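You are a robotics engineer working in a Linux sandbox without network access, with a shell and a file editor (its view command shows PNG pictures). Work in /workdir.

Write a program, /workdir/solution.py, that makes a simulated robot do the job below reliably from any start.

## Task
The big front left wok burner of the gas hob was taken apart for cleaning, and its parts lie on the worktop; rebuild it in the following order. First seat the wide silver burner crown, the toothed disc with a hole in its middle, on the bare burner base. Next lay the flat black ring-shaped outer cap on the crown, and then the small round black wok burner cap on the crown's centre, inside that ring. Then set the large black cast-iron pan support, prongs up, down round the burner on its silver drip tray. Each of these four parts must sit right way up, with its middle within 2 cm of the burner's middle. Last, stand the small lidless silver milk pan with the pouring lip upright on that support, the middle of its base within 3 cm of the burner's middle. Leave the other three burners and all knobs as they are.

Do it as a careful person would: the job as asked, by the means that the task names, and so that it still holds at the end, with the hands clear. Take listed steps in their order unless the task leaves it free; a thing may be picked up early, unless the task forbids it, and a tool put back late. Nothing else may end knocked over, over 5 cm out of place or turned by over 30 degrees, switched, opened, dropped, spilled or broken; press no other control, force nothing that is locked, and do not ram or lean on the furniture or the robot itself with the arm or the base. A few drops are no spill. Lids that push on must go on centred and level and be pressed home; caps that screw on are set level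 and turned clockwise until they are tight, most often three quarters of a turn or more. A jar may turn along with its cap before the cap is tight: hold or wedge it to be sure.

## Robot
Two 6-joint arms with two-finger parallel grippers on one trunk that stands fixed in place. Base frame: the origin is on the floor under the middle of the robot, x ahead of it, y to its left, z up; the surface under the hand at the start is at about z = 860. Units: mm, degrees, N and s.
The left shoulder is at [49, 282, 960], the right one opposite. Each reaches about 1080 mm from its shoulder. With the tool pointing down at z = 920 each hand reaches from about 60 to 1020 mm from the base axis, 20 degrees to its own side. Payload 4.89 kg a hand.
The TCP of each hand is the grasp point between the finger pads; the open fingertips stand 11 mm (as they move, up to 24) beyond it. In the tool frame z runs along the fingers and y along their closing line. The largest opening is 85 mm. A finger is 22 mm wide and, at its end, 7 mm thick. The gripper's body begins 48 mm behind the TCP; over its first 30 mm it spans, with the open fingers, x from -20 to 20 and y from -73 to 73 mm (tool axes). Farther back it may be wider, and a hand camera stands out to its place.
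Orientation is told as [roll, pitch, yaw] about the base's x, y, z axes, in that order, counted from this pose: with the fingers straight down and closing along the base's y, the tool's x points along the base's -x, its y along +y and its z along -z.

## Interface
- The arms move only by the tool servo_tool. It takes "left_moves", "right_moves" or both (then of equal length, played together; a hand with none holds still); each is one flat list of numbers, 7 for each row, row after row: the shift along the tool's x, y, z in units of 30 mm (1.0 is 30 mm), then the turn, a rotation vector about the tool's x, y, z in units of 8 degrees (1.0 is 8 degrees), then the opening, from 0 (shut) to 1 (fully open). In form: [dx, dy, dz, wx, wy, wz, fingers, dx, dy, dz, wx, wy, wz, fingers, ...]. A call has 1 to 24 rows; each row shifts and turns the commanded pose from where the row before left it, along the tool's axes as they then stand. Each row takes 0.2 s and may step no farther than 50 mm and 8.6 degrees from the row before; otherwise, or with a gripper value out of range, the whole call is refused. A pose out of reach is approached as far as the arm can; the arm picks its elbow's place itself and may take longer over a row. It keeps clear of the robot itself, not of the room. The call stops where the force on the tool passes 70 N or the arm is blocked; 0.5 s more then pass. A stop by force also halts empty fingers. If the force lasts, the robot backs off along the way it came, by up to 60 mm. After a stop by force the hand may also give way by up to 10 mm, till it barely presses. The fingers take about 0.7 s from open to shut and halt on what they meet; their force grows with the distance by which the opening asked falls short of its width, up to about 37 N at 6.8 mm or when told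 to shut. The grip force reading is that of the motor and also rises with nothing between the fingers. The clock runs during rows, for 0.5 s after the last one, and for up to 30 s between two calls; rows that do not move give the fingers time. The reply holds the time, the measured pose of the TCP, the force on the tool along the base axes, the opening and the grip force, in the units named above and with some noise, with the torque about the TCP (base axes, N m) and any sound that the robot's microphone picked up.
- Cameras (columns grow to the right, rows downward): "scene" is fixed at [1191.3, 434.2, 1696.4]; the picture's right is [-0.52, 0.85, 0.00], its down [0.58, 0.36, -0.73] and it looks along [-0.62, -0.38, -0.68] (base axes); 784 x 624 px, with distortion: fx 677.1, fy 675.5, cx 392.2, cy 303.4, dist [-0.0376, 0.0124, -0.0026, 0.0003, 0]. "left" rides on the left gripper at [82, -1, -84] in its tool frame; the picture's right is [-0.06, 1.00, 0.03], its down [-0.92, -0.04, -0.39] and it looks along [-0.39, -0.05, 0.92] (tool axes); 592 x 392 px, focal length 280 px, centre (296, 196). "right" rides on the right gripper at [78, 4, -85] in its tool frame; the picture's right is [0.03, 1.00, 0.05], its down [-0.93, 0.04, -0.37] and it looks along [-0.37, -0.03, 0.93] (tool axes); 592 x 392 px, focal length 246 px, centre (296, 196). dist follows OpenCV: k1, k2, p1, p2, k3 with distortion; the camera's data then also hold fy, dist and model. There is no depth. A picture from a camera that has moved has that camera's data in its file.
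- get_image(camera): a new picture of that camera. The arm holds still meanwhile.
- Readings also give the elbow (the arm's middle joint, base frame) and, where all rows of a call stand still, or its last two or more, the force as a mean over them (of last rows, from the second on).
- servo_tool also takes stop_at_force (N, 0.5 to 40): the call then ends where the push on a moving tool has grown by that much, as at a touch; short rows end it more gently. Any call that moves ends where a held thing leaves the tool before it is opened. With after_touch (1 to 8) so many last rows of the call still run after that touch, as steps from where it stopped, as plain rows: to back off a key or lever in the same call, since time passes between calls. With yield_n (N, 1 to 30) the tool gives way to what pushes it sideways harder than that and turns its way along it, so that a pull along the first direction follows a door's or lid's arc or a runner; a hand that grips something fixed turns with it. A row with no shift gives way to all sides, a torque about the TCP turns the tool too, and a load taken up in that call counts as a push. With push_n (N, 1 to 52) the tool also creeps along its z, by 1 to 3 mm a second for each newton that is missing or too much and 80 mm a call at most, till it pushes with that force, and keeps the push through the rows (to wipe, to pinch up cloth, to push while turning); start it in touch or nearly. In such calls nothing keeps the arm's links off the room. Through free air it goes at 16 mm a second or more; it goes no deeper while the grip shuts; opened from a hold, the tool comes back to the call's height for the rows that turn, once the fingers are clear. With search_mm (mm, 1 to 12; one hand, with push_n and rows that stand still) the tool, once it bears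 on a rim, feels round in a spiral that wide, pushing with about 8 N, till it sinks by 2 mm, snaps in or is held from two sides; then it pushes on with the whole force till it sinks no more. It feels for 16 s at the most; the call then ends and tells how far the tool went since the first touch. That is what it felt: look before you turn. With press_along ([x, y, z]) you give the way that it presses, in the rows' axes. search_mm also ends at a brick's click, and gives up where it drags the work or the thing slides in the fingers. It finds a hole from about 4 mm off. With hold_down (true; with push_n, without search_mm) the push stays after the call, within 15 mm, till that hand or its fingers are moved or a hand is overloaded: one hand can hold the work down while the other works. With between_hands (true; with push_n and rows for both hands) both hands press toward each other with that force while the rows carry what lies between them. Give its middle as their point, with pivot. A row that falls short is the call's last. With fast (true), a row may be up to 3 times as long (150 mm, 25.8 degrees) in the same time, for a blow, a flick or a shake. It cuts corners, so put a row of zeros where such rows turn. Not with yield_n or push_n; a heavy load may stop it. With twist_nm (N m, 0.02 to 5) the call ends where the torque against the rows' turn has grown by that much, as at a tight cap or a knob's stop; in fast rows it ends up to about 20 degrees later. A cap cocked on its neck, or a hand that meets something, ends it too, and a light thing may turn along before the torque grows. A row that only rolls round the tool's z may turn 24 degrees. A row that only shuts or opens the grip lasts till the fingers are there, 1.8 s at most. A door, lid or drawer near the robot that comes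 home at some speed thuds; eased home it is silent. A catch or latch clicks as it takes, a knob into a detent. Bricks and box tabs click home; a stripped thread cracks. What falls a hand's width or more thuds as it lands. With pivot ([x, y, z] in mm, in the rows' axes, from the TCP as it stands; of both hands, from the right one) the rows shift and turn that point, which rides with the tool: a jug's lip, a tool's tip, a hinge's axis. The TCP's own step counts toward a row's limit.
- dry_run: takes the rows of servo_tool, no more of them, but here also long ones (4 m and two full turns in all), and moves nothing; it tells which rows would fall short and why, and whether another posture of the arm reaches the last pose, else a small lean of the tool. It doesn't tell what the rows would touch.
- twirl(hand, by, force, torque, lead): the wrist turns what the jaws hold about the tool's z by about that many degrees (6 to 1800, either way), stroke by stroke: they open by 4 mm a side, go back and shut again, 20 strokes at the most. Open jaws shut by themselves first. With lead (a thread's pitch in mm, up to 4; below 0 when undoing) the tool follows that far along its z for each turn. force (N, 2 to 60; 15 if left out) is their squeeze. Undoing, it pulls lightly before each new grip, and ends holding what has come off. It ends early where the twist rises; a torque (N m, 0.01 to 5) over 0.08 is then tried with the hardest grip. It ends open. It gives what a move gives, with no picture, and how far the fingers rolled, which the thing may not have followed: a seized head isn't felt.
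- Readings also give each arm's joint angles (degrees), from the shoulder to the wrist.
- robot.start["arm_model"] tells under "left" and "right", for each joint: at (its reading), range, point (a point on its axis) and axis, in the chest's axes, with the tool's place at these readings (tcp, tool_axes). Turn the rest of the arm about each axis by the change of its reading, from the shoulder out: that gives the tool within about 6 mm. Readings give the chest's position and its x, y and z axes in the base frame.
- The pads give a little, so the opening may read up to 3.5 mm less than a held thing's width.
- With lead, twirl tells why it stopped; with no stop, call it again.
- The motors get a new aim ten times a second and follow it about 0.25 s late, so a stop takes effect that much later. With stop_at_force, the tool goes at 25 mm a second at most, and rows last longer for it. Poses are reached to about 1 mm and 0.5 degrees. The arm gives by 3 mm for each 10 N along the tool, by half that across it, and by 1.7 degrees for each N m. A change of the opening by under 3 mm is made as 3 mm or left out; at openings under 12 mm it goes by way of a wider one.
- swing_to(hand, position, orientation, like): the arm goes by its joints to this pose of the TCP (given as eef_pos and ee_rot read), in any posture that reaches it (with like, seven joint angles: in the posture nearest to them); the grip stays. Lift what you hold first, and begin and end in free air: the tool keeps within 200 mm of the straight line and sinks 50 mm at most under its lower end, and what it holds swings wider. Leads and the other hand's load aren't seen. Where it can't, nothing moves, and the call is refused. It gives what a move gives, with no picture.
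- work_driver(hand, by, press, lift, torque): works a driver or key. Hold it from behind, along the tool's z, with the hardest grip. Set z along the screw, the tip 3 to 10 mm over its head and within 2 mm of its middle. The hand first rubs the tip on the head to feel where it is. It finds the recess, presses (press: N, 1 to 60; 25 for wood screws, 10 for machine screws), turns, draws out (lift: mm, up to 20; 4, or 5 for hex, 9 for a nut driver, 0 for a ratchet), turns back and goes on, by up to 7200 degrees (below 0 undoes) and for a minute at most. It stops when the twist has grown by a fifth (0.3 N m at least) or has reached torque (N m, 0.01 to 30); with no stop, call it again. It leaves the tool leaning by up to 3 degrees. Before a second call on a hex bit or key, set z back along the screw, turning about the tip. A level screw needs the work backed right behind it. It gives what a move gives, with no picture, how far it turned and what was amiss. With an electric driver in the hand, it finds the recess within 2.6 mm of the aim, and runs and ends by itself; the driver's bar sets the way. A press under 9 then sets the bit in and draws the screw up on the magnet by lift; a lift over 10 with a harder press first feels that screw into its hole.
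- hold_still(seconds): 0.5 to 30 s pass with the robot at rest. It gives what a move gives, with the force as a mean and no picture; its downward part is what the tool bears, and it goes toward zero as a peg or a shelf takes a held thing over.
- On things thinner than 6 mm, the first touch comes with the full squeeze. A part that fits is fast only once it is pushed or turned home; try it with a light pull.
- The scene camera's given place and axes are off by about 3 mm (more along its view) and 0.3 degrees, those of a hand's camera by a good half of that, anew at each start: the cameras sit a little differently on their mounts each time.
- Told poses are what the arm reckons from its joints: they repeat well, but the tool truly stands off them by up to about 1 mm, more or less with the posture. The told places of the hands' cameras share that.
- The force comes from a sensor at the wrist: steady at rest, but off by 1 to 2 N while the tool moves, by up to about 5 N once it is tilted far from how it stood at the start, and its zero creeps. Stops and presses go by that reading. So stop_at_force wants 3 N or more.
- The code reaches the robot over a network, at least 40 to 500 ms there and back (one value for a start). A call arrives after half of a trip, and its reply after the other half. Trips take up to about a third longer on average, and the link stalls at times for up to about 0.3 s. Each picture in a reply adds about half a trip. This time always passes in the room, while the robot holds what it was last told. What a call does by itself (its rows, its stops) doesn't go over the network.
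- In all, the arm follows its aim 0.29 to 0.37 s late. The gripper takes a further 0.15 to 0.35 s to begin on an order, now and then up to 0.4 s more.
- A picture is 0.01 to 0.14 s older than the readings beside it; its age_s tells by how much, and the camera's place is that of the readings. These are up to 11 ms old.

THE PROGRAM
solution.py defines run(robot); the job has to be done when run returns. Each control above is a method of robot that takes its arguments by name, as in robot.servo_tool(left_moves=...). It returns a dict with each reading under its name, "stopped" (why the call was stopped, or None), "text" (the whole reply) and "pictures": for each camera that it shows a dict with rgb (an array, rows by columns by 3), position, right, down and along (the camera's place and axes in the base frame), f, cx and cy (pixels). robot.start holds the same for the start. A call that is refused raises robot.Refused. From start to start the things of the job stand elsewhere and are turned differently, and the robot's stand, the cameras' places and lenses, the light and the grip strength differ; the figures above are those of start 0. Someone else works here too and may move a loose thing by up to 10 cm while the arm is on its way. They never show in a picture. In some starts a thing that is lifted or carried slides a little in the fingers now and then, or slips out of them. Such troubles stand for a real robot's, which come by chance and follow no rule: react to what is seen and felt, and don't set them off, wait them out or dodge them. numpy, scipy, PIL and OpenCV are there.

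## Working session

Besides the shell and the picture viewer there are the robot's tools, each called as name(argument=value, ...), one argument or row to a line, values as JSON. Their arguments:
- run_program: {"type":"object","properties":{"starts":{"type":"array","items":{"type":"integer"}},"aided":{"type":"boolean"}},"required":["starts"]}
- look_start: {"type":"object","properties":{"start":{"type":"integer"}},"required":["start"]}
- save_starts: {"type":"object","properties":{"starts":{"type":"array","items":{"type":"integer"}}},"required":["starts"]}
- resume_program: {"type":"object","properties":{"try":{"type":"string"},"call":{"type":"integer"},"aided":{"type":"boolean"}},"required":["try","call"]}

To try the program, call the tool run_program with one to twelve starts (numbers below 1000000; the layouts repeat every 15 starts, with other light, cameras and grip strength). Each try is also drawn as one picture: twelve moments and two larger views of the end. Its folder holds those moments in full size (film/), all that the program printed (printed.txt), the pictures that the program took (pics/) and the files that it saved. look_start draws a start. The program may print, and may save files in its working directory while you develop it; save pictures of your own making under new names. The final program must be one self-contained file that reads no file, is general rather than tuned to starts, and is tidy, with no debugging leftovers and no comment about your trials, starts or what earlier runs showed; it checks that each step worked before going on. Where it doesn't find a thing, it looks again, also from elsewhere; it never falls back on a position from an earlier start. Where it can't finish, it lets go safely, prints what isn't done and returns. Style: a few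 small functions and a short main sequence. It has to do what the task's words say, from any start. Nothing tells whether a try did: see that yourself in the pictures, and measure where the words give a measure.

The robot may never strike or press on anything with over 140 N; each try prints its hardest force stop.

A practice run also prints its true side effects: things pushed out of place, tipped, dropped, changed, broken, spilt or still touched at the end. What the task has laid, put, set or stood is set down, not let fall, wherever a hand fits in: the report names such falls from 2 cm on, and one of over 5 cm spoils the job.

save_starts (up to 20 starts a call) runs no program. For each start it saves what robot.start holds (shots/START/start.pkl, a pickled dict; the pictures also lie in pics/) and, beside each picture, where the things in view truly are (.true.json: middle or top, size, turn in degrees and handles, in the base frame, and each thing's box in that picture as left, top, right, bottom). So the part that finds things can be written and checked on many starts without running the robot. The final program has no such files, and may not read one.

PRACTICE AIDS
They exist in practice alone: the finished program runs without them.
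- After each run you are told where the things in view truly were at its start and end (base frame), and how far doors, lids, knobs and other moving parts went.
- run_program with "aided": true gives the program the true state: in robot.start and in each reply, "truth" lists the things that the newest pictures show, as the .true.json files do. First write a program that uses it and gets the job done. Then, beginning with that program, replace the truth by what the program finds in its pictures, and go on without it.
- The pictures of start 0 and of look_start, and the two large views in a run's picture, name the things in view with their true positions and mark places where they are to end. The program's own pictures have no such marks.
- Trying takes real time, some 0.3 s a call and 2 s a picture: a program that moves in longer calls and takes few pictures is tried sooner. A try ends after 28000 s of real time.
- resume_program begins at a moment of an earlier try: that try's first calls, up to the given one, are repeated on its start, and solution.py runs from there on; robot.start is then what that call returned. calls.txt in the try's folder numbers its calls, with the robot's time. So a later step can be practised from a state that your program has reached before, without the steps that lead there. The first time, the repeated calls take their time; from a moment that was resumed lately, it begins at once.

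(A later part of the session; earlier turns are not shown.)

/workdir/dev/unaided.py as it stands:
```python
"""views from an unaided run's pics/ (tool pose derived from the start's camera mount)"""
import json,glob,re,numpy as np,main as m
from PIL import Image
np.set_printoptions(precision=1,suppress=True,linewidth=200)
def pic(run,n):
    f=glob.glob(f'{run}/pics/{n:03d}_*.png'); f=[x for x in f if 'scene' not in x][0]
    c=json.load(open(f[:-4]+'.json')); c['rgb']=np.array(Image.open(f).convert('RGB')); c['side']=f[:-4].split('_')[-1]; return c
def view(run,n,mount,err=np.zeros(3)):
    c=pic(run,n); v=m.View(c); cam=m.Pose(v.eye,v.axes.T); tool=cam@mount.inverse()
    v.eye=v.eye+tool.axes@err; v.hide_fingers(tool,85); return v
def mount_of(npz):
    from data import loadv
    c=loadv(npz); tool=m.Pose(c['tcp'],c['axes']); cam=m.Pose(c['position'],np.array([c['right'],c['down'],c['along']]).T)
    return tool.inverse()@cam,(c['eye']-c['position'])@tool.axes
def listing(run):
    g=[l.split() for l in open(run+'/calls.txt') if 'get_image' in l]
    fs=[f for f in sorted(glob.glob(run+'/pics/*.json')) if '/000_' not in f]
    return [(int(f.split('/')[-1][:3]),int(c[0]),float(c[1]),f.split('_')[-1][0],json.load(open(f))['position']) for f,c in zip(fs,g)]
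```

run_program(
  starts=[128,129,130,131,132,133,134],
)

```text
start 128: the program ran to its end; ended at 323 s after 176 calls; force stops 0; side effects: none; picture: runs/039_start128/film.png
truly, at the start (base frame, mm): wok burner crown middle [464.0, 201.0, 874.0], turned 84.0 degrees; wok burner base top [884.0, 131.0, 930.0], turned -91.0 degrees; ring-shaped outer burner cap middle [616.0, 9.0, 862.0], turned 44.0 degrees; wok burner head top [464.0, 201.0, 880.0], turned 84.0 degrees; wok burner cap middle [654.0, -257.0, 865.0], turned 120.0 degrees; large pan support middle [547.0, 402.0, 888.0], turned 81.0 degrees; wok burner drip tray top [884.0, 131.0, 918.0], turned -91.0 degrees; milk pan middle [578.0, -489.0, 909.0], turned -74.0 degrees; wok burner top [547.0, 402.0, 915.0], turned 82.0 degrees; back right burner knob middle [790.0, -152.0, 939.0], turned to 0.0 degrees (shut 0.0, open 180.0); back left burner knob middle [791.0, -91.0, 939.0], turned to 0.0 degrees (shut 0.0, open 180.0); small burner knob middle [789.0, -213.0, 939.0], turned to 0.0 degrees (shut 0.0, open 180.0); back right burner knob top middle [790.0, -152.0, 926.0], slid to -0.0 (shut 0.0, open 3.0); back left burner knob top middle [791.0, -91.0, 926.0], slid to -0.0 (shut 0.0, open 3.0); small burner knob top middle [789.0, -213.0, 926.0], slid to -0.0 (shut 0.0, open 3.0); wok burner knob middle [792.0, -30.0, 939.0], turned to 0.0 degrees (shut 0.0, open 180.0)
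truly, at the end (base frame, mm): wok burner crown middle [885.0, 130.0, 944.0], turned 144.0 degrees; wok burner base top [884.0, 131.0, 930.0], turned -91.0 degrees; ring-shaped outer burner cap middle [884.0, 130.0, 950.0], turned -7.0 degrees; wok burner head top [885.0, 130.0, 950.0], turned 144.0 degrees; wok burner cap middle [885.0, 131.0, 955.0], turned 176.0 degrees; large pan support middle [885.0, 131.0, 946.0], turned -25.0 degrees; wok burner drip tray top [884.0, 131.0, 918.0], turned -91.0 degrees; milk pan middle [870.0, 58.0, 1023.0], turned -99.0 degrees; wok burner top [885.0, 131.0, 973.0], turned -24.0 degrees; sponge middle [533.0, 598.0, 876.0]; measuring jug middle [488.0, -806.0, 933.0], turned -91.0 degrees
truly, parts that move: back right burner knob turns from 0 (shut) to 180 (open) degrees: 0 at the start, 0 to 0 on the way, 0 at the end; back left burner knob turns from 0 (shut) to 180 (open) degrees: 0 at the start, 0 to 0 on the way, 0 at the end; small burner knob turns from 0 (shut) to 180 (open) degrees: 0 at the start, 0 to 0 on the way, 0 at the end; back right burner knob top slides from 0 (shut) to 3 (open) mm: -0 at the start, -0 to -0 on the way, -0 at the end; back left burner knob top slides from 0 (shut) to 3 (open) mm: -0 at the start, -0 to -0 on the way, -0 at the end; small burner knob top slides from 0 (shut) to 3 (open) mm: -0 at the start, -0 to -0 on the way, -0 at the end; wok burner knob turns from 0 (shut) to 180 (open) degrees: 0 at the start, 0 to 0 on the way, 0 at the end; battery drawer slides from 0 (shut) to 82 (open) mm: 0 at the start, 0 to 0 on the way, 0 at the end

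start 129: the program ran to its end; ended at 398 s after 211 calls; force stops 0; side effects: none; picture: runs/039_start129/film.png
truly, at the start (base frame, mm): wok burner crown middle [574.0, 144.0, 865.0], turned -1.0 degrees; wok burner base top [904.0, 201.0, 920.0], turned -88.0 degrees; ring-shaped outer burner cap middle [635.0, -60.0, 852.0], turned -64.0 degrees; wok burner head top [574.0, 144.0, 870.0], turned -1.0 degrees; wok burner cap middle [501.0, -354.0, 855.0], turned -69.0 degrees; large pan support middle [507.0, 423.0, 878.0], turned 128.0 degrees; wok burner drip tray top [904.0, 201.0, 908.0], turned -88.0 degrees; milk pan middle [685.0, -491.0, 900.0], turned -75.0 degrees; wok burner top [507.0, 423.0, 906.0], turned 129.0 degrees; small burner knob middle [828.0, -147.0, 929.0], turned to 0.0 degrees (shut 0.0, open 180.0); back right burner knob middle [825.0, -86.0, 929.0], turned to 0.0 degrees (shut 0.0, open 180.0); small burner knob top middle [828.0, -147.0, 916.0], slid to -0.0 (shut 0.0, open 3.0); back right burner knob top middle [825.0, -86.0, 916.0], slid to -0.0 (shut 0.0, open 3.0); back left burner knob middle [823.0, -25.0, 929.0], turned to 0.0 degrees (shut 0.0, open 180.0); back left burner knob top middle [823.0, -25.0, 916.0], slid to -0.0 (shut 0.0, open 3.0); wok burner knob middle [821.0, 36.0, 929.0], turned to 0.0 degrees (shut 0.0, open 180.0)
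truly, at the end (base frame, mm): wok burner crown middle [905.0, 201.0, 935.0], turned 58.0 degrees; ring-shaped outer burner cap middle [906.0, 201.0, 940.0], turned -106.0 degrees; wok burner head top [905.0, 201.0, 940.0], turned 58.0 degrees; large pan support middle [905.0, 201.0, 936.0], turned 65.0 degrees; milk pan middle [867.0, 138.0, 1013.0], turned -120.0 degrees; wok burner top [905.0, 201.0, 964.0], turned 66.0 degrees; measuring jug middle [552.0, -715.0, 923.0], turned -142.0 degrees; sponge middle [513.0, 745.0, 867.0]
truly, parts that move: small burner knob turns from 0 (shut) to 180 (open) degrees: 0 at the start, 0 to 0 on the way, 0 at the end; back right burner knob turns from 0 (shut) to 180 (open) degrees: 0 at the start, 0 to 0 on the way, -0 at the end; small burner knob top slides from 0 (shut) to 3 (open) mm: -0 at the start, -0 to -0 on the way, -0 at the end; back right burner knob top slides from 0 (shut) to 3 (open) mm: -0 at the start, -0 to -0 on the way, -0 at the end; back left burner knob turns from 0 (shut) to 180 (open) degrees: 0 at the start, 0 to 0 on the way, 0 at the end; back left burner knob top slides from 0 (shut) to 3 (open) mm: -0 at the start, -0 to -0 on the way, -0 at the end; wok burner knob turns from 0 (shut) to 180 (open) degrees: 0 at the start, 0 to 0 on the way, 0 at the end; battery drawer slides from 0 (shut) to 82 (open) mm: 0 at the start, 0 to 0 on the way, 0 at the end

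start 130: the program ran to its end; ended at 438 s after 208 calls; force stops 0; side effects: none; picture: runs/039_start130/film.png
truly, at the start (base frame, mm): wok burner crown middle [577.0, 17.0, 879.0], turned 112.0 degrees; wok burner base top [909.0, 54.0, 935.0], turned -95.0 degrees; ring-shaped outer burner cap middle [584.0, -138.0, 867.0], turned 96.0 degrees; wok burner head top [577.0, 17.0, 885.0], turned 112.0 degrees; wok burner cap middle [469.0, -322.0, 869.0], turned -156.0 degrees; large pan support middle [658.0, 369.0, 893.0], turned -10.0 degrees; wok burner drip tray top [909.0, 54.0, 923.0], turned -95.0 degrees; milk pan middle [597.0, -529.0, 914.0], turned -80.0 degrees; wok burner top [658.0, 369.0, 920.0], turned -9.0 degrees; small burner knob middle [787.0, -281.0, 944.0], turned to 0.0 degrees (shut 0.0, open 180.0); back right burner knob middle [793.0, -221.0, 944.0], turned to 0.0 degrees (shut 0.0, open 180.0); small burner knob top middle [787.0, -281.0, 931.0], slid to -0.0 (shut 0.0, open 3.0); back right burner knob top middle [793.0, -221.0, 931.0], slid to -0.0 (shut 0.0, open 3.0); back left burner knob middle [798.0, -160.0, 944.0], turned to 0.0 degrees (shut 0.0, open 180.0); back left burner knob top middle [798.0, -160.0, 931.0], slid to -0.0 (shut 0.0, open 3.0)
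truly, at the end (base frame, mm): wok burner crown middle [910.0, 53.0, 949.0], turned 146.0 degrees; wok burner base top [909.0, 54.0, 935.0], turned -95.0 degrees; ring-shaped outer burner cap middle [909.0, 54.0, 954.0], turned 146.0 degrees; wok burner head top [910.0, 53.0, 955.0], turned 146.0 degrees; wok burner cap middle [909.0, 53.0, 959.0], turned -101.0 degrees; large pan support middle [910.0, 53.0, 951.0], turned -35.0 degrees; wok burner drip tray top [909.0, 54.0, 923.0], turned -95.0 degrees; milk pan middle [893.0, -19.0, 1028.0], turned -101.0 degrees; wok burner top [910.0, 53.0, 978.0], turned -34.0 degrees; sponge middle [643.0, 600.0, 881.0]
truly, parts that move: small burner knob turns from 0 (shut) to 180 (open) degrees: 0 at the start, 0 to 0 on the way, 0 at the end; back right burner knob turns from 0 (shut) to 180 (open) degrees: 0 at the start, 0 to 0 on the way, 0 at the end; small burner knob top slides from 0 (shut) to 3 (open) mm: -0 at the start, -0 to -0 on the way, -0 at the end; back right burner knob top slides from 0 (shut) to 3 (open) mm: -0 at the start, -0 to -0 on the way, -0 at the end; back left burner knob turns from 0 (shut) to 180 (open) degrees: 0 at the start, 0 to 0 on the way, 0 at the end; back left burner knob top slides from 0 (shut) to 3 (open) mm: -0 at the start, -0 to -0 on the way, -0 at the end; wok burner knob turns from 0 (shut) to 180 (open) degrees: 0 at the start, 0 to 0 on the way, 0 at the end; wok burner knob top slides from 0 (shut) to 3 (open) mm: -0 at the start, -0 to -0 on the way, -0 at the end

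start 131: the program ran to its end; ended at 540 s after 309 calls; force stops 0; side effects: none; picture: runs/039_start131/film.png
truly, at the start (base frame, mm): wok burner crown middle [602.0, 171.0, 869.0], turned 128.0 degrees; wok burner base top [875.0, 212.0, 925.0], turned -87.0 degrees; ring-shaped outer burner cap middle [496.0, -46.0, 857.0], turned 67.0 degrees; wok burner head top [602.0, 171.0, 874.0], turned 128.0 degrees; wok burner cap middle [542.0, -241.0, 859.0], turned -121.0 degrees; large pan support middle [554.0, 439.0, 882.0], turned -113.0 degrees; wok burner drip tray top [875.0, 212.0, 913.0], turned -87.0 degrees; milk pan middle [557.0, -472.0, 904.0], turned -105.0 degrees; wok burner top [554.0, 439.0, 910.0], turned -112.0 degrees; small burner knob middle [803.0, -137.0, 933.0], turned to 0.0 degrees (shut 0.0, open 180.0); back right burner knob middle [800.0, -76.0, 933.0], turned to 0.0 degrees (shut 0.0, open 180.0); small burner knob top middle [803.0, -137.0, 921.0], slid to -0.0 (shut 0.0, open 3.0); back right burner knob top middle [800.0, -76.0, 921.0], slid to -0.0 (shut 0.0, open 3.0); back left burner knob middle [796.0, -15.0, 933.0], turned to 0.0 degrees (shut 0.0, open 180.0); back left burner knob top middle [796.0, -15.0, 921.0], slid to -0.0 (shut 0.0, open 3.0); wok burner knob middle [793.0, 45.0, 933.0], turned to 0.0 degrees (shut 0.0, open 180.0)
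truly, at the end (base frame, mm): wok burner crown middle [875.0, 213.0, 939.0], turned 128.0 degrees; wok burner base top [875.0, 212.0, 925.0], turned -87.0 degrees; ring-shaped outer burner cap middle [875.0, 213.0, 944.0], turned 96.0 degrees; wok burner head top [875.0, 213.0, 944.0], turned 128.0 degrees; large pan support middle [876.0, 212.0, 940.0], turned -134.0 degrees; milk pan middle [846.0, 143.0, 1017.0], turned -109.0 degrees; wok burner top [876.0, 212.0, 968.0], turned -133.0 degrees; sponge middle [457.0, 749.0, 871.0]; measuring jug middle [595.0, -774.0, 927.0], turned -72.0 degrees
truly, parts that move: small burner knob turns from 0 (shut) to 180 (open) degrees: 0 at the start, 0 to 0 on the way, 0 at the end; back right burner knob turns from 0 (shut) to 180 (open) degrees: 0 at the start, 0 to 0 on the way, 0 at the end; small burner knob top slides from 0 (shut) to 3 (open) mm: -0 at the start, -0 to -0 on the way, -0 at the end; back right burner knob top slides from 0 (shut) to 3 (open) mm: -0 at the start, -0 to -0 on the way, -0 at the end; back left burner knob turns from 0 (shut) to 180 (open) degrees: 0 at the start, 0 to 0 on the way, 0 at the end; back left burner knob top slides from 0 (shut) to 3 (open) mm: -0 at the start, -0 to -0 on the way, -0 at the end; wok burner knob turns from 0 (shut) to 180 (open) degrees: 0 at the start, 0 to 0 on the way, 0 at the end; battery drawer slides from 0 (shut) to 82 (open) mm: 0 at the start, 0 to 0 on the way, 0 at the end

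start 132: the program ran to its end; ended at 434 s after 205 calls; force stops 0; side effects: none; picture: runs/039_start132/film.png
truly, at the start (base frame, mm): wok burner crown middle [536.0, 142.0, 871.0], turned 0.0 degrees; wok burner base top [935.0, 165.0, 926.0], turned -93.0 degrees; ring-shaped outer burner cap middle [638.0, -19.0, 858.0], turned -87.0 degrees; wok burner head top [536.0, 142.0, 876.0], turned 0.0 degrees; wok burner cap middle [553.0, -152.0, 861.0], turned 62.0 degrees; large pan support middle [599.0, 350.0, 884.0], turned 161.0 degrees; wok burner drip tray top [935.0, 165.0, 914.0], turned -93.0 degrees; milk pan middle [552.0, -410.0, 906.0], turned -85.0 degrees; wok burner top [599.0, 350.0, 912.0], turned 162.0 degrees; small burner knob middle [829.0, -175.0, 935.0], turned to 0.0 degrees (shut 0.0, open 180.0); back right burner knob middle [832.0, -114.0, 935.0], turned to 0.0 degrees (shut 0.0, open 180.0); small burner knob top middle [829.0, -175.0, 922.0], slid to -0.0 (shut 0.0, open 3.0); back right burner knob top middle [832.0, -114.0, 922.0], slid to -0.0 (shut 0.0, open 3.0); back left burner knob middle [835.0, -53.0, 935.0], turned to 0.0 degrees (shut 0.0, open 180.0); back left burner knob top middle [835.0, -53.0, 922.0], slid to -0.0 (shut 0.0, open 3.0); wok burner knob middle [838.0, 7.0, 935.0], turned to 0.0 degrees (shut 0.0, open 180.0)
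truly, at the end (base frame, mm): wok burner crown middle [935.0, 166.0, 941.0], turned 38.0 degrees; wok burner base top [935.0, 165.0, 926.0], turned -93.0 degrees; ring-shaped outer burner cap middle [934.0, 166.0, 946.0], turned -148.0 degrees; wok burner head top [935.0, 166.0, 946.0], turned 38.0 degrees; wok burner cap middle [935.0, 165.0, 951.0], turned 107.0 degrees; large pan support middle [936.0, 166.0, 942.0], turned -145.0 degrees; wok burner drip tray top [935.0, 165.0, 914.0], turned -93.0 degrees; milk pan middle [897.0, 102.0, 1019.0], turned -120.0 degrees; wok burner top [936.0, 166.0, 970.0], turned -144.0 degrees; measuring jug middle [505.0, -784.0, 929.0], turned -98.0 degrees; sponge middle [594.0, 709.0, 873.0]
truly, parts that move: small burner knob turns from 0 (shut) to 180 (open) degrees: 0 at the start, 0 to 0 on the way, 0 at the end; back right burner knob turns from 0 (shut) to 180 (open) degrees: 0 at the start, 0 to 0 on the way, 0 at the end; small burner knob top slides from 0 (shut) to 3 (open) mm: -0 at the start, -0 to -0 on the way, -0 at the end; back right burner knob top slides from 0 (shut) to 3 (open) mm: -0 at the start, -0 to -0 on the way, -0 at the end; back left burner knob turns from 0 (shut) to 180 (open) degrees: 0 at the start, 0 to 0 on the way, 0 at the end; back left burner knob top slides from 0 (shut) to 3 (open) mm: -0 at the start, -0 to -0 on the way, -0 at the end; wok burner knob turns from 0 (shut) to 180 (open) degrees: 0 at the start, 0 to 0 on the way, 0 at the end; battery drawer slides from 0 (shut) to 82 (open) mm: 0 at the start, 0 to 0 on the way, 0 at the end

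start 133: the program ran to its end; ended at 365 s after 203 calls; force stops 0; side effects: none; picture: runs/039_start133/film.png
truly, at the start (base frame, mm): wok burner crown middle [629.0, 145.0, 864.0], turned 176.0 degrees; wok burner base top [909.0, 206.0, 920.0], turned -86.0 degrees; ring-shaped outer burner cap middle [650.0, -151.0, 852.0], turned -9.0 degrees; wok burner head top [629.0, 145.0, 870.0], turned 176.0 degrees; wok burner cap middle [500.0, -275.0, 854.0], turned -154.0 degrees; large pan support middle [582.0, 404.0, 878.0], turned 72.0 degrees; wok burner drip tray top [909.0, 206.0, 908.0], turned -86.0 degrees; milk pan middle [559.0, -506.0, 899.0], turned -86.0 degrees; wok burner top [582.0, 404.0, 905.0], turned 73.0 degrees; small burner knob middle [845.0, -145.0, 929.0], turned to 0.0 degrees (shut 0.0, open 180.0); battery middle [777.0, 471.0, 881.0], turned -46.0 degrees; small burner knob top middle [845.0, -145.0, 916.0], slid to -0.0 (shut 0.0, open 3.0); back right burner knob middle [840.0, -84.0, 929.0], turned to 0.0 degrees (shut 0.0, open 180.0); battery middle [848.0, 383.0, 881.0], turned -128.0 degrees; battery drawer middle [822.0, 212.0, 866.0], slid to 0.0 (shut 0.0, open 82.0); back right burner knob top middle [840.0, -84.0, 916.0], slid to -0.0 (shut 0.0, open 3.0)
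truly, at the end (base frame, mm): wok burner crown middle [908.0, 206.0, 934.0], turned -113.0 degrees; ring-shaped outer burner cap middle [909.0, 206.0, 940.0], turned 51.0 degrees; wok burner head top [908.0, 206.0, 940.0], turned -113.0 degrees; large pan support middle [909.0, 206.0, 936.0], turned 75.0 degrees; milk pan middle [869.0, 144.0, 1013.0], turned -120.0 degrees; wok burner top [909.0, 206.0, 963.0], turned 76.0 degrees; sponge middle [484.0, 649.0, 866.0]; measuring jug middle [609.0, -783.0, 922.0], turned -119.0 degrees
truly, parts that move: small burner knob turns from 0 (shut) to 180 (open) degrees: 0 at the start, 0 to 0 on the way, 0 at the end; small burner knob top slides from 0 (shut) to 3 (open) mm: -0 at the start, -0 to -0 on the way, -0 at the end; back right burner knob turns from 0 (shut) to 180 (open) degrees: 0 at the start, 0 to 0 on the way, 0 at the end; battery drawer slides from 0 (shut) to 82 (open) mm: 0 at the start, 0 to 0 on the way, 0 at the end; back right burner knob top slides from 0 (shut) to 3 (open) mm: -0 at the start, -0 to -0 on the way, -0 at the end; back left burner knob turns from 0 (shut) to 180 (open) degrees: 0 at the start, 0 to 0 on the way, 0 at the end; back left burner knob top slides from 0 (shut) to 3 (open) mm: -0 at the start, -0 to -0 on the way, -0 at the end; wok burner knob turns from 0 (shut) to 180 (open) degrees: 0 at the start, 0 to 0 on the way, 0 at the end

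start 134: the program ran to its end; ended at 311 s after 176 calls; force stops 0; side effects: none; picture: runs/039_start134/film.png
truly, at the start (base frame, mm): wok burner crown middle [541.0, 119.0, 882.0], turned -130.0 degrees; wok burner base top [848.0, 219.0, 937.0], turned -84.0 degrees; ring-shaped outer burner cap middle [595.0, -33.0, 869.0], turned 96.0 degrees; wok burner head top [541.0, 119.0, 887.0], turned -130.0 degrees; wok burner cap middle [673.0, -260.0, 872.0], turned -5.0 degrees; large pan support middle [476.0, 413.0, 895.0], turned 135.0 degrees; wok burner drip tray top [848.0, 219.0, 925.0], turned -84.0 degrees; milk pan middle [523.0, -441.0, 917.0], turned -95.0 degrees; wok burner top [476.0, 413.0, 923.0], turned 136.0 degrees; small burner knob middle [792.0, -134.0, 946.0], turned to 0.0 degrees (shut 0.0, open 180.0); back right burner knob middle [786.0, -73.0, 946.0], turned to 0.0 degrees (shut 0.0, open 180.0); small burner knob top middle [792.0, -134.0, 933.0], slid to -0.0 (shut 0.0, open 3.0); back right burner knob top middle [786.0, -73.0, 933.0], slid to -0.0 (shut 0.0, open 3.0); back left burner knob middle [780.0, -12.0, 946.0], turned to 0.0 degrees (shut 0.0, open 180.0); back left burner knob top middle [780.0, -12.0, 933.0], slid to -0.0 (shut 0.0, open 3.0); wok burner knob middle [774.0, 48.0, 946.0], turned to 0.0 degrees (shut 0.0, open 180.0)
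truly, at the end (base frame, mm): wok burner crown middle [848.0, 218.0, 952.0], turned -110.0 degrees; ring-shaped outer burner cap middle [847.0, 217.0, 957.0], turned 66.0 degrees; wok burner head top [848.0, 218.0, 957.0], turned -110.0 degrees; large pan support middle [848.0, 218.0, 953.0], turned 165.0 degrees; milk pan middle [833.0, 146.0, 1030.0], turned -99.0 degrees; wok burner top [848.0, 218.0, 981.0], turned 166.0 degrees; sponge middle [442.0, 631.0, 884.0]; measuring jug middle [584.0, -818.0, 940.0], turned -60.0 degrees
truly, parts that move: small burner knob turns from 0 (shut) to 180 (open) degrees: 0 at the start, 0 to 0 on the way, 0 at the end; back right burner knob turns from 0 (shut) to 180 (open) degrees: 0 at the start, 0 to 0 on the way, 0 at the end; small burner knob top slides from 0 (shut) to 3 (open) mm: -0 at the start, -0 to -0 on the way, -0 at the end; back right burner knob top slides from 0 (shut) to 3 (open) mm: -0 at the start, -0 to -0 on the way, -0 at the end; back left burner knob turns from 0 (shut) to 180 (open) degrees: 0 at the start, 0 to 0 on the way, 0 at the end; back left burner knob top slides from 0 (shut) to 3 (open) mm: -0 at the start, -0 to -0 on the way, -0 at the end; wok burner knob turns from 0 (shut) to 180 (open) degrees: 0 at the start, 0 to 0 on the way, 0 at the end; battery drawer slides from 0 (shut) to 82 (open) mm: 0 at the start, 0 to 0 on the way, 0 at the end
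```

```bash
cd /workdir/runs; for d in 038_* 039_*; do echo "$d: $(cat $d/printed.txt | head -3)"; done; ls 038_start121; ls 038_start121/film
```

```text
038_start120: 
038_start121: 
038_start122: 
038_start123: 
038_start124: 
038_start125: 
038_start126: 
038_start127: 
039_start128: 
039_start129: 
039_start130: 
039_start131: 
039_start132: 
039_start133: 
039_start134: 
calls.txt
film
film.png
pics
printed.txt
solution.py
00_0s.png
01_27s.png
02_59s.png
03_85s.png
04_110s.png
05_136s.png
06_175s.png
07_209s.png
08_264s.png
09_332s.png
10_394s.png
11_470s.png
```

```bash
cd /workdir/dev && python - <<'E'
import glob,numpy as np
from unaided import listing
for run in sorted(glob.glob('../runs/03[89]_*')):
    L=listing(run)
    print(run[-3:],len(L),' '.join(f"{n}{s}({p[0]:.0f},{p[1]:.0f},{p[2]:.0f})" for n,c,t,s,p in L[7:]) if run[-3:] in('120',) else '')
E
head -30 ../runs/039_start131/calls.txt
```

```text
120 44 23l(788,137,1139) 25l(767,42,1138) 28l(396,162,1099) 30l(396,52,1100) 34l(400,173,1049) 40l(399,172,975) 48l(803,18,1087) 58l(809,120,1088) 61l(798,47,1088) 65r(527,-100,1093) 68r(528,-210,1094) 73l(539,-75,1045) 80l(539,-75,968) 88l(785,40,1082) 97l(811,117,1086) 100l(800,51,1088) 104r(362,-118,1093) 106r(363,-228,1093) 111l(360,-113,1034) 117l(358,-114,960) 124l(812,125,1072) 133l(813,115,1086) 135l(802,51,1087) 138l(471,410,1160) 140l(468,270,1158) 143l(441,391,1080) 149l(441,391,1006) 156l(764,78,1126) 165l(766,155,1202) 167l(727,33,1195) 170r(392,-315,1136) 173r(392,-443,1136) 176r(472,-477,1107) 182r(471,-478,1032) 188r(865,-27,1180) 199l(757,156,1228) 201l(732,38,1227)
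121 59 
122 48 
123 59 
124 44 
125 44 
126 58 
127 44 
128 46 
129 53 
130 58 
131 93 
132 58 
133 58 
134 46 
1 2.5 s servo_tool
2 5.2 s servo_tool
3 5.3 s get_image
4 8.0 s servo_tool
5 8.1 s get_image
6 10.5 s servo_tool
7 10.7 s get_image
8 14.5 s servo_tool
9 16.2 s servo_tool
10 16.4 s get_image
11 19.3 s servo_tool
12 19.4 s get_image
13 21.6 s servo_tool
14 21.8 s get_image
15 24.2 s servo_tool
16 24.3 s get_image
17 29.5 s servo_tool
18 29.6 s get_image
19 31.2 s servo_tool
20 31.3 s get_image
21 37.1 s servo_tool
22 37.2 s get_image
23 38.8 s servo_tool
24 38.9 s get_image
25 49.1 s servo_tool
26 50.2 s servo_tool
27 50.3 s get_image
28 53.1 s servo_tool
29 55.3 s servo_tool
30 57.6 s servo_tool
```

```bash
cd /workdir/dev && cat > seq.py <<'E'
import glob,sys,numpy as np
from unaided import listing
for pat in sys.argv[1:]:
  for run in sorted(glob.glob(f'../runs/{pat}')):
    L=listing(run)
    print(run.split('start')[1],len(L),' '.join(f"{n}{s}({p[0]/10:.0f},{p[1]/10:.0f},{p[2]/10-86:.0f})" for n,c,t,s,p in L[9:]));print()
E
python seq.py '038*121' '038*122' '038*123' '038*126' '039*128' '039*129' '039*13[0-4]'
```

```text
121 59 28l(45,25,25) 30l(45,14,24) 34l(45,25,19) 41l(44,25,12) 49l(80,32,23) 60l(83,32,24) 62l(82,25,24) 66r(44,3,24) 69r(44,-8,24) 74l(45,5,19) 81l(45,5,11) 89l(79,24,23) 98l(83,32,24) 101l(83,25,24) 105r(47,-12,24) 107r(47,-23,24) 112l(47,-11,19) 118l(47,-12,11) 125l(81,32,22) 134l(83,32,24) 136l(82,25,24) 139l(41,49,30) 141l(41,35,30) 144l(38,37,22) 150l(38,37,15) 159l(41,49,30) 161l(41,35,31) 164r(42,-47,44) 167r(42,-17,44) 169r(67,-15,43) 172l(42,46,44) 174l(71,34,44) 177l(67,13,43) 179l(42,15,45) 181l(51,42,30) 183l(51,28,30) 186l(83,32,24) 188l(82,25,24) 191l(48,33,22) 197l(48,33,15) 203l(77,26,27) 212l(78,36,36) 214l(77,22,35) 218r(59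,-24,28) 220r(59,-37,28) 223r(68,-40,25) 229r(68,-40,17) 235r(83,20,32) 245l(77,35,38) 247l(76,23,38)

122 48 28l(57,22,23) 30l(57,11,23) 34l(56,21,18) 41l(56,21,11) 49l(80,11,22) 59l(83,17,23) 62l(81,10,23) 66r(45,-4,23) 69r(46,-15,23) 74l(43,-8,18) 81l(43,-8,10) 89l(83,21,22) 98l(83,17,23) 101l(82,10,23) 105r(58,-16,23) 107r(58,-27,23) 112l(58,-17,17) 118l(58,-17,10) 125l(81,13,21) 134l(83,17,23) 136l(82,11,23) 139l(42,44,29) 141l(42,31,29) 144l(39,37,21) 150l(39,37,14) 156l(42,44,29) 158l(42,31,29) 161l(39,37,21) 167l(39,38,14) 174l(80,7,26) 183l(78,21,34) 185l(75,8,34) 188r(54,-42,28) 191r(54,-55,28) 194r(60,-57,25) 200r(60,-57,17) 206r(87,5,33) 216l(77,21,37) 219l(75,9,37)

123 59 28l(53,42,23) 30l(53,31,23) 34l(53,42,18) 44l(54,42,23) 46l(54,31,23) 50r(42,-47,43) 52r(42,-17,43) 55r(68,-15,43) 59l(42,46,43) 61l(72,35,43) 64l(69,12,42) 66l(42,15,43) 69l(47,42,23) 71l(47,32,23) 74l(80,34,29) 76l(79,24,29) 80l(45,32,18) 86l(45,32,11) 94l(78,33,22) 103l(81,33,23) 106l(81,25,23) 108l(57,11,23) 110l(57,-0,23) 114l(56,12,18) 121l(56,12,10) 128l(77,32,22) 137l(82,32,23) 139l(82,26,23) 142l(38,13,24) 144l(38,1,23) 147l(37,11,18) 153l(37,11,10) 160l(78,28,21) 165l(77,27,20) 174l(82,32,23) 176l(82,26,23) 179l(44,61,29) 181l(44,47,29) 184l(40,52,21) 190l(40,52,14) 196l(76,35,26) 205l(77,36,35) 207l(76,23,35) 211r(47,-29,28) 213r(47,-42,28) 216r(57,-44,25) 222r(57,-44,17) 228r(80,21,32) 239l(77,36,38) 241l(76,23,38)

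126 58 28l(45,24,24) 30l(45,13,24) 34l(44,24,19) 44l(45,24,24) 47l(45,13,24) 51r(42,-47,44) 53r(42,-17,44) 56r(66,-15,43) 60l(42,45,44) 62l(72,34,44) 65l(68,12,42) 67l(42,15,44) 70l(46,18,24) 72l(46,7,24) 75l(81,32,29) 77l(81,22,29) 81l(44,18,19) 87l(44,18,12) 94l(80,30,23) 104l(83,31,24) 107l(82,23,24) 111r(46,4,24) 113r(46,-7,24) 118l(43,-3,19) 125l(42,-3,11) 132l(80,23,22) 141l(84,30,24) 143l(83,23,24) 147r(44,-9,24) 149r(44,-20,24) 154l(44,-10,18) 159l(44,-10,11) 166l(81,29,22) 175l(84,30,24) 177l(83,23,24) 180l(42,55,30) 182l(42,41,30) 185l(39,48,22) 191l(39,48,15) 197l(79,22,27) 206l(78,34,35) 208l(77,20,35) 212r(58,-13,28) 214r(58,-26,28) 217r(67,-29,25) 223r(67,-29,18) 229r(84,19,33) 239l(78,34,38) 242l(76,21,38)

128 46 28l(41,25,24) 30l(41,14,24) 34l(39,24,19) 40l(39,23,11) 48l(82,8,22) 58l(82,17,23) 61l(81,10,23) 63l(56,6,24) 66l(56,-5,24) 69l(53,0,18) 77l(53,0,11) 84l(82,20,22) 90l(82,20,21) 100l(83,17,23) 102l(82,10,23) 106r(60,-20,24) 108r(60,-31,24) 113l(59,-20,17) 119l(59,-20,10) 126l(80,11,21) 132l(80,11,20) 141l(83,17,23) 143l(82,10,23) 146l(48,47,29) 148l(48,33,30) 151l(53,29,22) 157l(53,29,14) 164l(78,18,26) 173l(78,21,34) 175l(75,8,33) 179r(49,-35,28) 181r(49,-48,28) 184r(59,-50,25) 190r(59,-50,18) 197r(87,4,33) 207l(77,21,37) 209l(75,9,37)

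129 53 28l(51,19,23) 30l(51,8,23) 34l(50,19,18) 40l(50,19,11) 48l(83,16,22) 58l(84,24,22) 61l(83,17,22) 65r(58,-1,23) 68r(58,-12,23) 74l(54,-6,18) 81l(54,-6,10) 88l(83,26,21) 94l(83,26,21) 103l(84,24,22) 106l(83,17,22) 110r(44,-30,23) 112r(45,-42,23) 118l(43,-29,17) 124l(43,-29,9) 133r(44,-30,23) 135r(44,-42,23) 141l(45,-28,16) 147l(45,-28,9) 157l(84,24,22) 159l(84,17,22) 162l(82,17,26) 168l(82,17,19) 172l(82,16,20) 181l(84,24,22) 183l(84,17,22) 186l(43,49,29) 188l(43,35,29) 191l(42,35,21) 197l(42,35,14) 203l(80,25,26) 212l(79,28,33) 214l(77,14,33) 218r(60,-36,27) 220r(60,-49,27) 223r(69,-51,24) 229r(69,-51,17) 235r(85,12,31) 245l(78,27,36) 247l(76,15,36)

130 58 28l(51,6,24) 30l(51,-5,25) 34l(50,9,18) 40l(50,9,10) 48l(81,7,22) 59l(82,10,22) 61l(80,3,22) 65r(52,-8,25) 68r(52,-20,24) 73l(52,-5,17) 86r(52,-9,25) 88r(52,-20,24) 90r(42,-47,44) 93r(42,-17,44) 95r(66,-16,44) 99l(42,45,45) 101l(71,34,44) 103l(67,12,43) 106l(42,15,44) 110r(48,-11,25) 112r(47,-23,24) 116l(82,11,22) 118l(81,3,23) 122l(48,-8,17) 129l(48,-8,10) 136l(80,6,21) 145l(82,10,22) 147l(81,3,23) 150r(40,-27,24) 153r(41,-38,25) 157l(39,-25,16) 163l(39,-25,9) 170l(81,3,20) 179l(83,10,22) 181l(81,4,22) 183l(58,43,30) 185l(58,29,30) 189l(54,40,22) 194l(54,40,14) 201l(81,13,26) 210l(77,14,34) 212l(74,2,33) 215r(51,-39,29) 218r(51,-52,29) 221r(60,-54,26) 226r(60,-54,19) 233r(89,-3,34) 243l(77,14,36) 245l(74,2,36)

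131 93 28l(55,22,23) 30l(55,12,23) 34l(53,22,18) 40l(53,22,11) 48l(80,25,22) 58l(82,26,23) 60l(82,18,23) 64r(43,1,23) 67r(43,-10,23) 73l(46,4,18) 80l(46,4,10) 87l(80,26,22) 97l(83,25,23) 99l(82,19,23) 103r(48,-18,23) 105r(48,-29,23) 110l(49,-18,18) 116l(49,-18,10) 124l(83,26,23) 127l(82,19,23) 130r(42,-47,43) 132r(42,-17,43) 135r(67,-14,43) 138l(42,47,43) 140l(72,35,43) 143l(69,12,42) 145l(42,16,43) 147l(57,8,23) 149l(57,-4,23) 152l(83,25,23) 154l(82,19,23) 157l(56,6,17) 163l(56,6,10) 170l(80,22,21) 179l(83,25,23) 181l(82,19,23) 183l(48,51,29) 185l(48,37,29) 189l(45,49,21) 194l(45,49,14) 201l(48,51,29) 203l(48,37,29) 206l(45,49,21) 212l(45,49,14) 219l(48,52,29) 221l(48,38,29) 225r(42,-47,43) 227r(42,-17,43) 229r(67,-14,43) 232l(42,46,43) 234l(72,35,43) 237l(69,12,42) 239l(42,16,43) 241l(51,42,29) 243l(51,28,30) 245l(83,25,23) 247l(82,19,23) 251l(49,41,22) 256l(49,41,14) 263l(80,29,26) 271l(78,29,34) 273l(76,16,34) 277r(51,-33,27) 279r(51,-46,27) 282r(56,-49,25) 287r(56,-49,17) 295r(51,-33,27) 297r(51,-46,27) 299r(42,-47,43) 301r(42,-17,43) 304r(68,-14,43) 307l(42,47,43) 309l(72,35,43) 311l(69,12,42) 313l(42,16,43) 316r(52,-6,27) 319r(53,-19,27) 322l(78,29,34) 324l(76,16,34) 328r(57,-21,25) 334r(57,-21,17) 340r(85,13,32) 350l(77,29,37) 352l(75,17,37)

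132 58 28l(47,20,23) 30l(47,9,23) 34l(46,21,17) 44l(47,20,23) 47l(47,9,23) 51r(42,-47,44) 54r(41,-17,44) 56r(67,-15,43) 60l(42,46,43) 63l(71,34,43) 65l(67,12,42) 68l(42,15,43) 71l(56,19,23) 73l(56,9,23) 76l(83,23,26) 78l(81,13,26) 82l(54,19,17) 88l(54,19,10) 95l(84,15,21) 105l(85,22,21) 107l(84,14,21) 111r(58,4,23) 113r(58,-8,23) 118l(54,-2,18) 125l(54,-2,10) 132l(89,25,22) 141l(86,21,21) 143l(85,15,21) 147r(49,-10,23) 149r(49,-21,24) 154l(49,-8,16) 159l(49,-8,8) 166l(84,17,20) 175l(86,21,21) 177l(85,15,21) 179l(52,42,29) 182l(52,28,29) 185l(49,39,21) 190l(49,39,14) 197l(84,10,26) 206l(80,25,32) 208l(78,12,32) 212r(48,-27,28) 214r(48,-40,28) 217r(56,-42,25) 223r(56,-42,18) 229r(89,9,32) 239l(79,25,35) 241l(78,13,35)

133 58 28l(57,19,23) 30l(57,8,23) 34l(56,19,18) 40l(56,20,11) 48l(84,15,22) 58l(85,24,22) 61l(84,17,22) 65r(59,-10,23) 68r(59,-21,23) 73l(60,-8,18) 80l(60,-8,10) 88l(82,20,22) 97l(85,24,22) 99l(84,17,22) 103r(44,-22,23) 105r(44,-34,23) 110l(44,-22,17) 116l(44,-22,10) 123l(86,27,21) 133l(85,24,22) 135l(84,17,22) 137l(51,47,29) 139l(51,33,29) 143l(48,43,21) 148l(48,43,14) 155l(81,23,26) 164l(80,28,33) 166l(78,15,33) 170r(49,-37,27) 172r(49,-50,27) 175r(56,-52,24) 180r(49,-37,27) 182r(49,-50,27) 184r(42,-47,43) 186r(43,-17,43) 188r(68,-15,42) 192l(42,45,43) 194l(72,34,43) 196l(69,11,42) 198l(42,14,43) 202r(54,-35,27) 204r(54,-48,27) 207l(80,28,33) 209l(78,15,33) 214r(61,-51,24) 219r(61,-51,16) 226r(86,12,31) 236l(79,28,36) 238l(77,15,36)

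134 46 28l(48,18,24) 30l(49,7,25) 34l(48,18,19) 40l(48,18,12) 48l(77,26,23) 58l(81,26,25) 60l(80,18,24) 64r(54,3,24) 67r(54,-9,24) 73l(50,-3,19) 80l(50,-3,11) 87l(77,26,23) 93l(77,26,22) 102l(81,25,25) 105l(80,19,24) 109r(61,-20,24) 111r(62,-31,24) 116l(73,-23,20) 122l(73,-24,12) 126l(82,27,24) 132l(82,27,23) 141l(81,25,25) 143l(80,19,24) 146l(40,48,30) 148l(40,34,30) 151l(40,49,22) 157l(40,49,15) 164l(74,25,27) 173l(76,29,36) 175l(74,16,36) 178r(46,-30,28) 181r(46,-43,28) 184r(53,-46,26) 190r(53,-46,18) 196r(83,13,33) 207l(75,29,39) 209l(73,17,38)
```

```bash
cd /workdir/dev && cat > sheet.py <<'E'
import glob,sys,numpy as np,cv2
from unaided import listing,pic
tiles=[];ends=[]
for pat in sys.argv[1:]:
  for run in sorted(glob.glob(f'../runs/{pat}')):
    L=listing(run)
    # last left picture over the burner before the last pan grasp
    k=max(i for i,(n,c,t,s,p) in enumerate(L[:-4]) if s=='l' and p[0]>700 and 1165<p[2]<1235)
    for idx,out in ((k,tiles),(len(L)-1,ends)):
        im=pic(run,L[idx][0])['rgb'][:,:,::-1].copy()
        im=im[0:300,100:400] if True else im
        im=np.clip(255*(im/255.)**0.6,0,255).astype(np.uint8)
        cv2.putText(im,run.split('start')[1],(5,20),0,0.7,(0,255,255),2); out.append(im)
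def sheet(t,name):
    while len(t)%5: t.append(t[0]*0)
    cv2.imwrite(name,np.vstack([np.hstack(t[i:i+5]) for i in range(0,len(t),5)]))
sheet(tiles,'/tmp/caps.png');sheet(ends,'/tmp/ends.png')
E
python sheet.py '03[89]_*'
```

```text
(no output)
```

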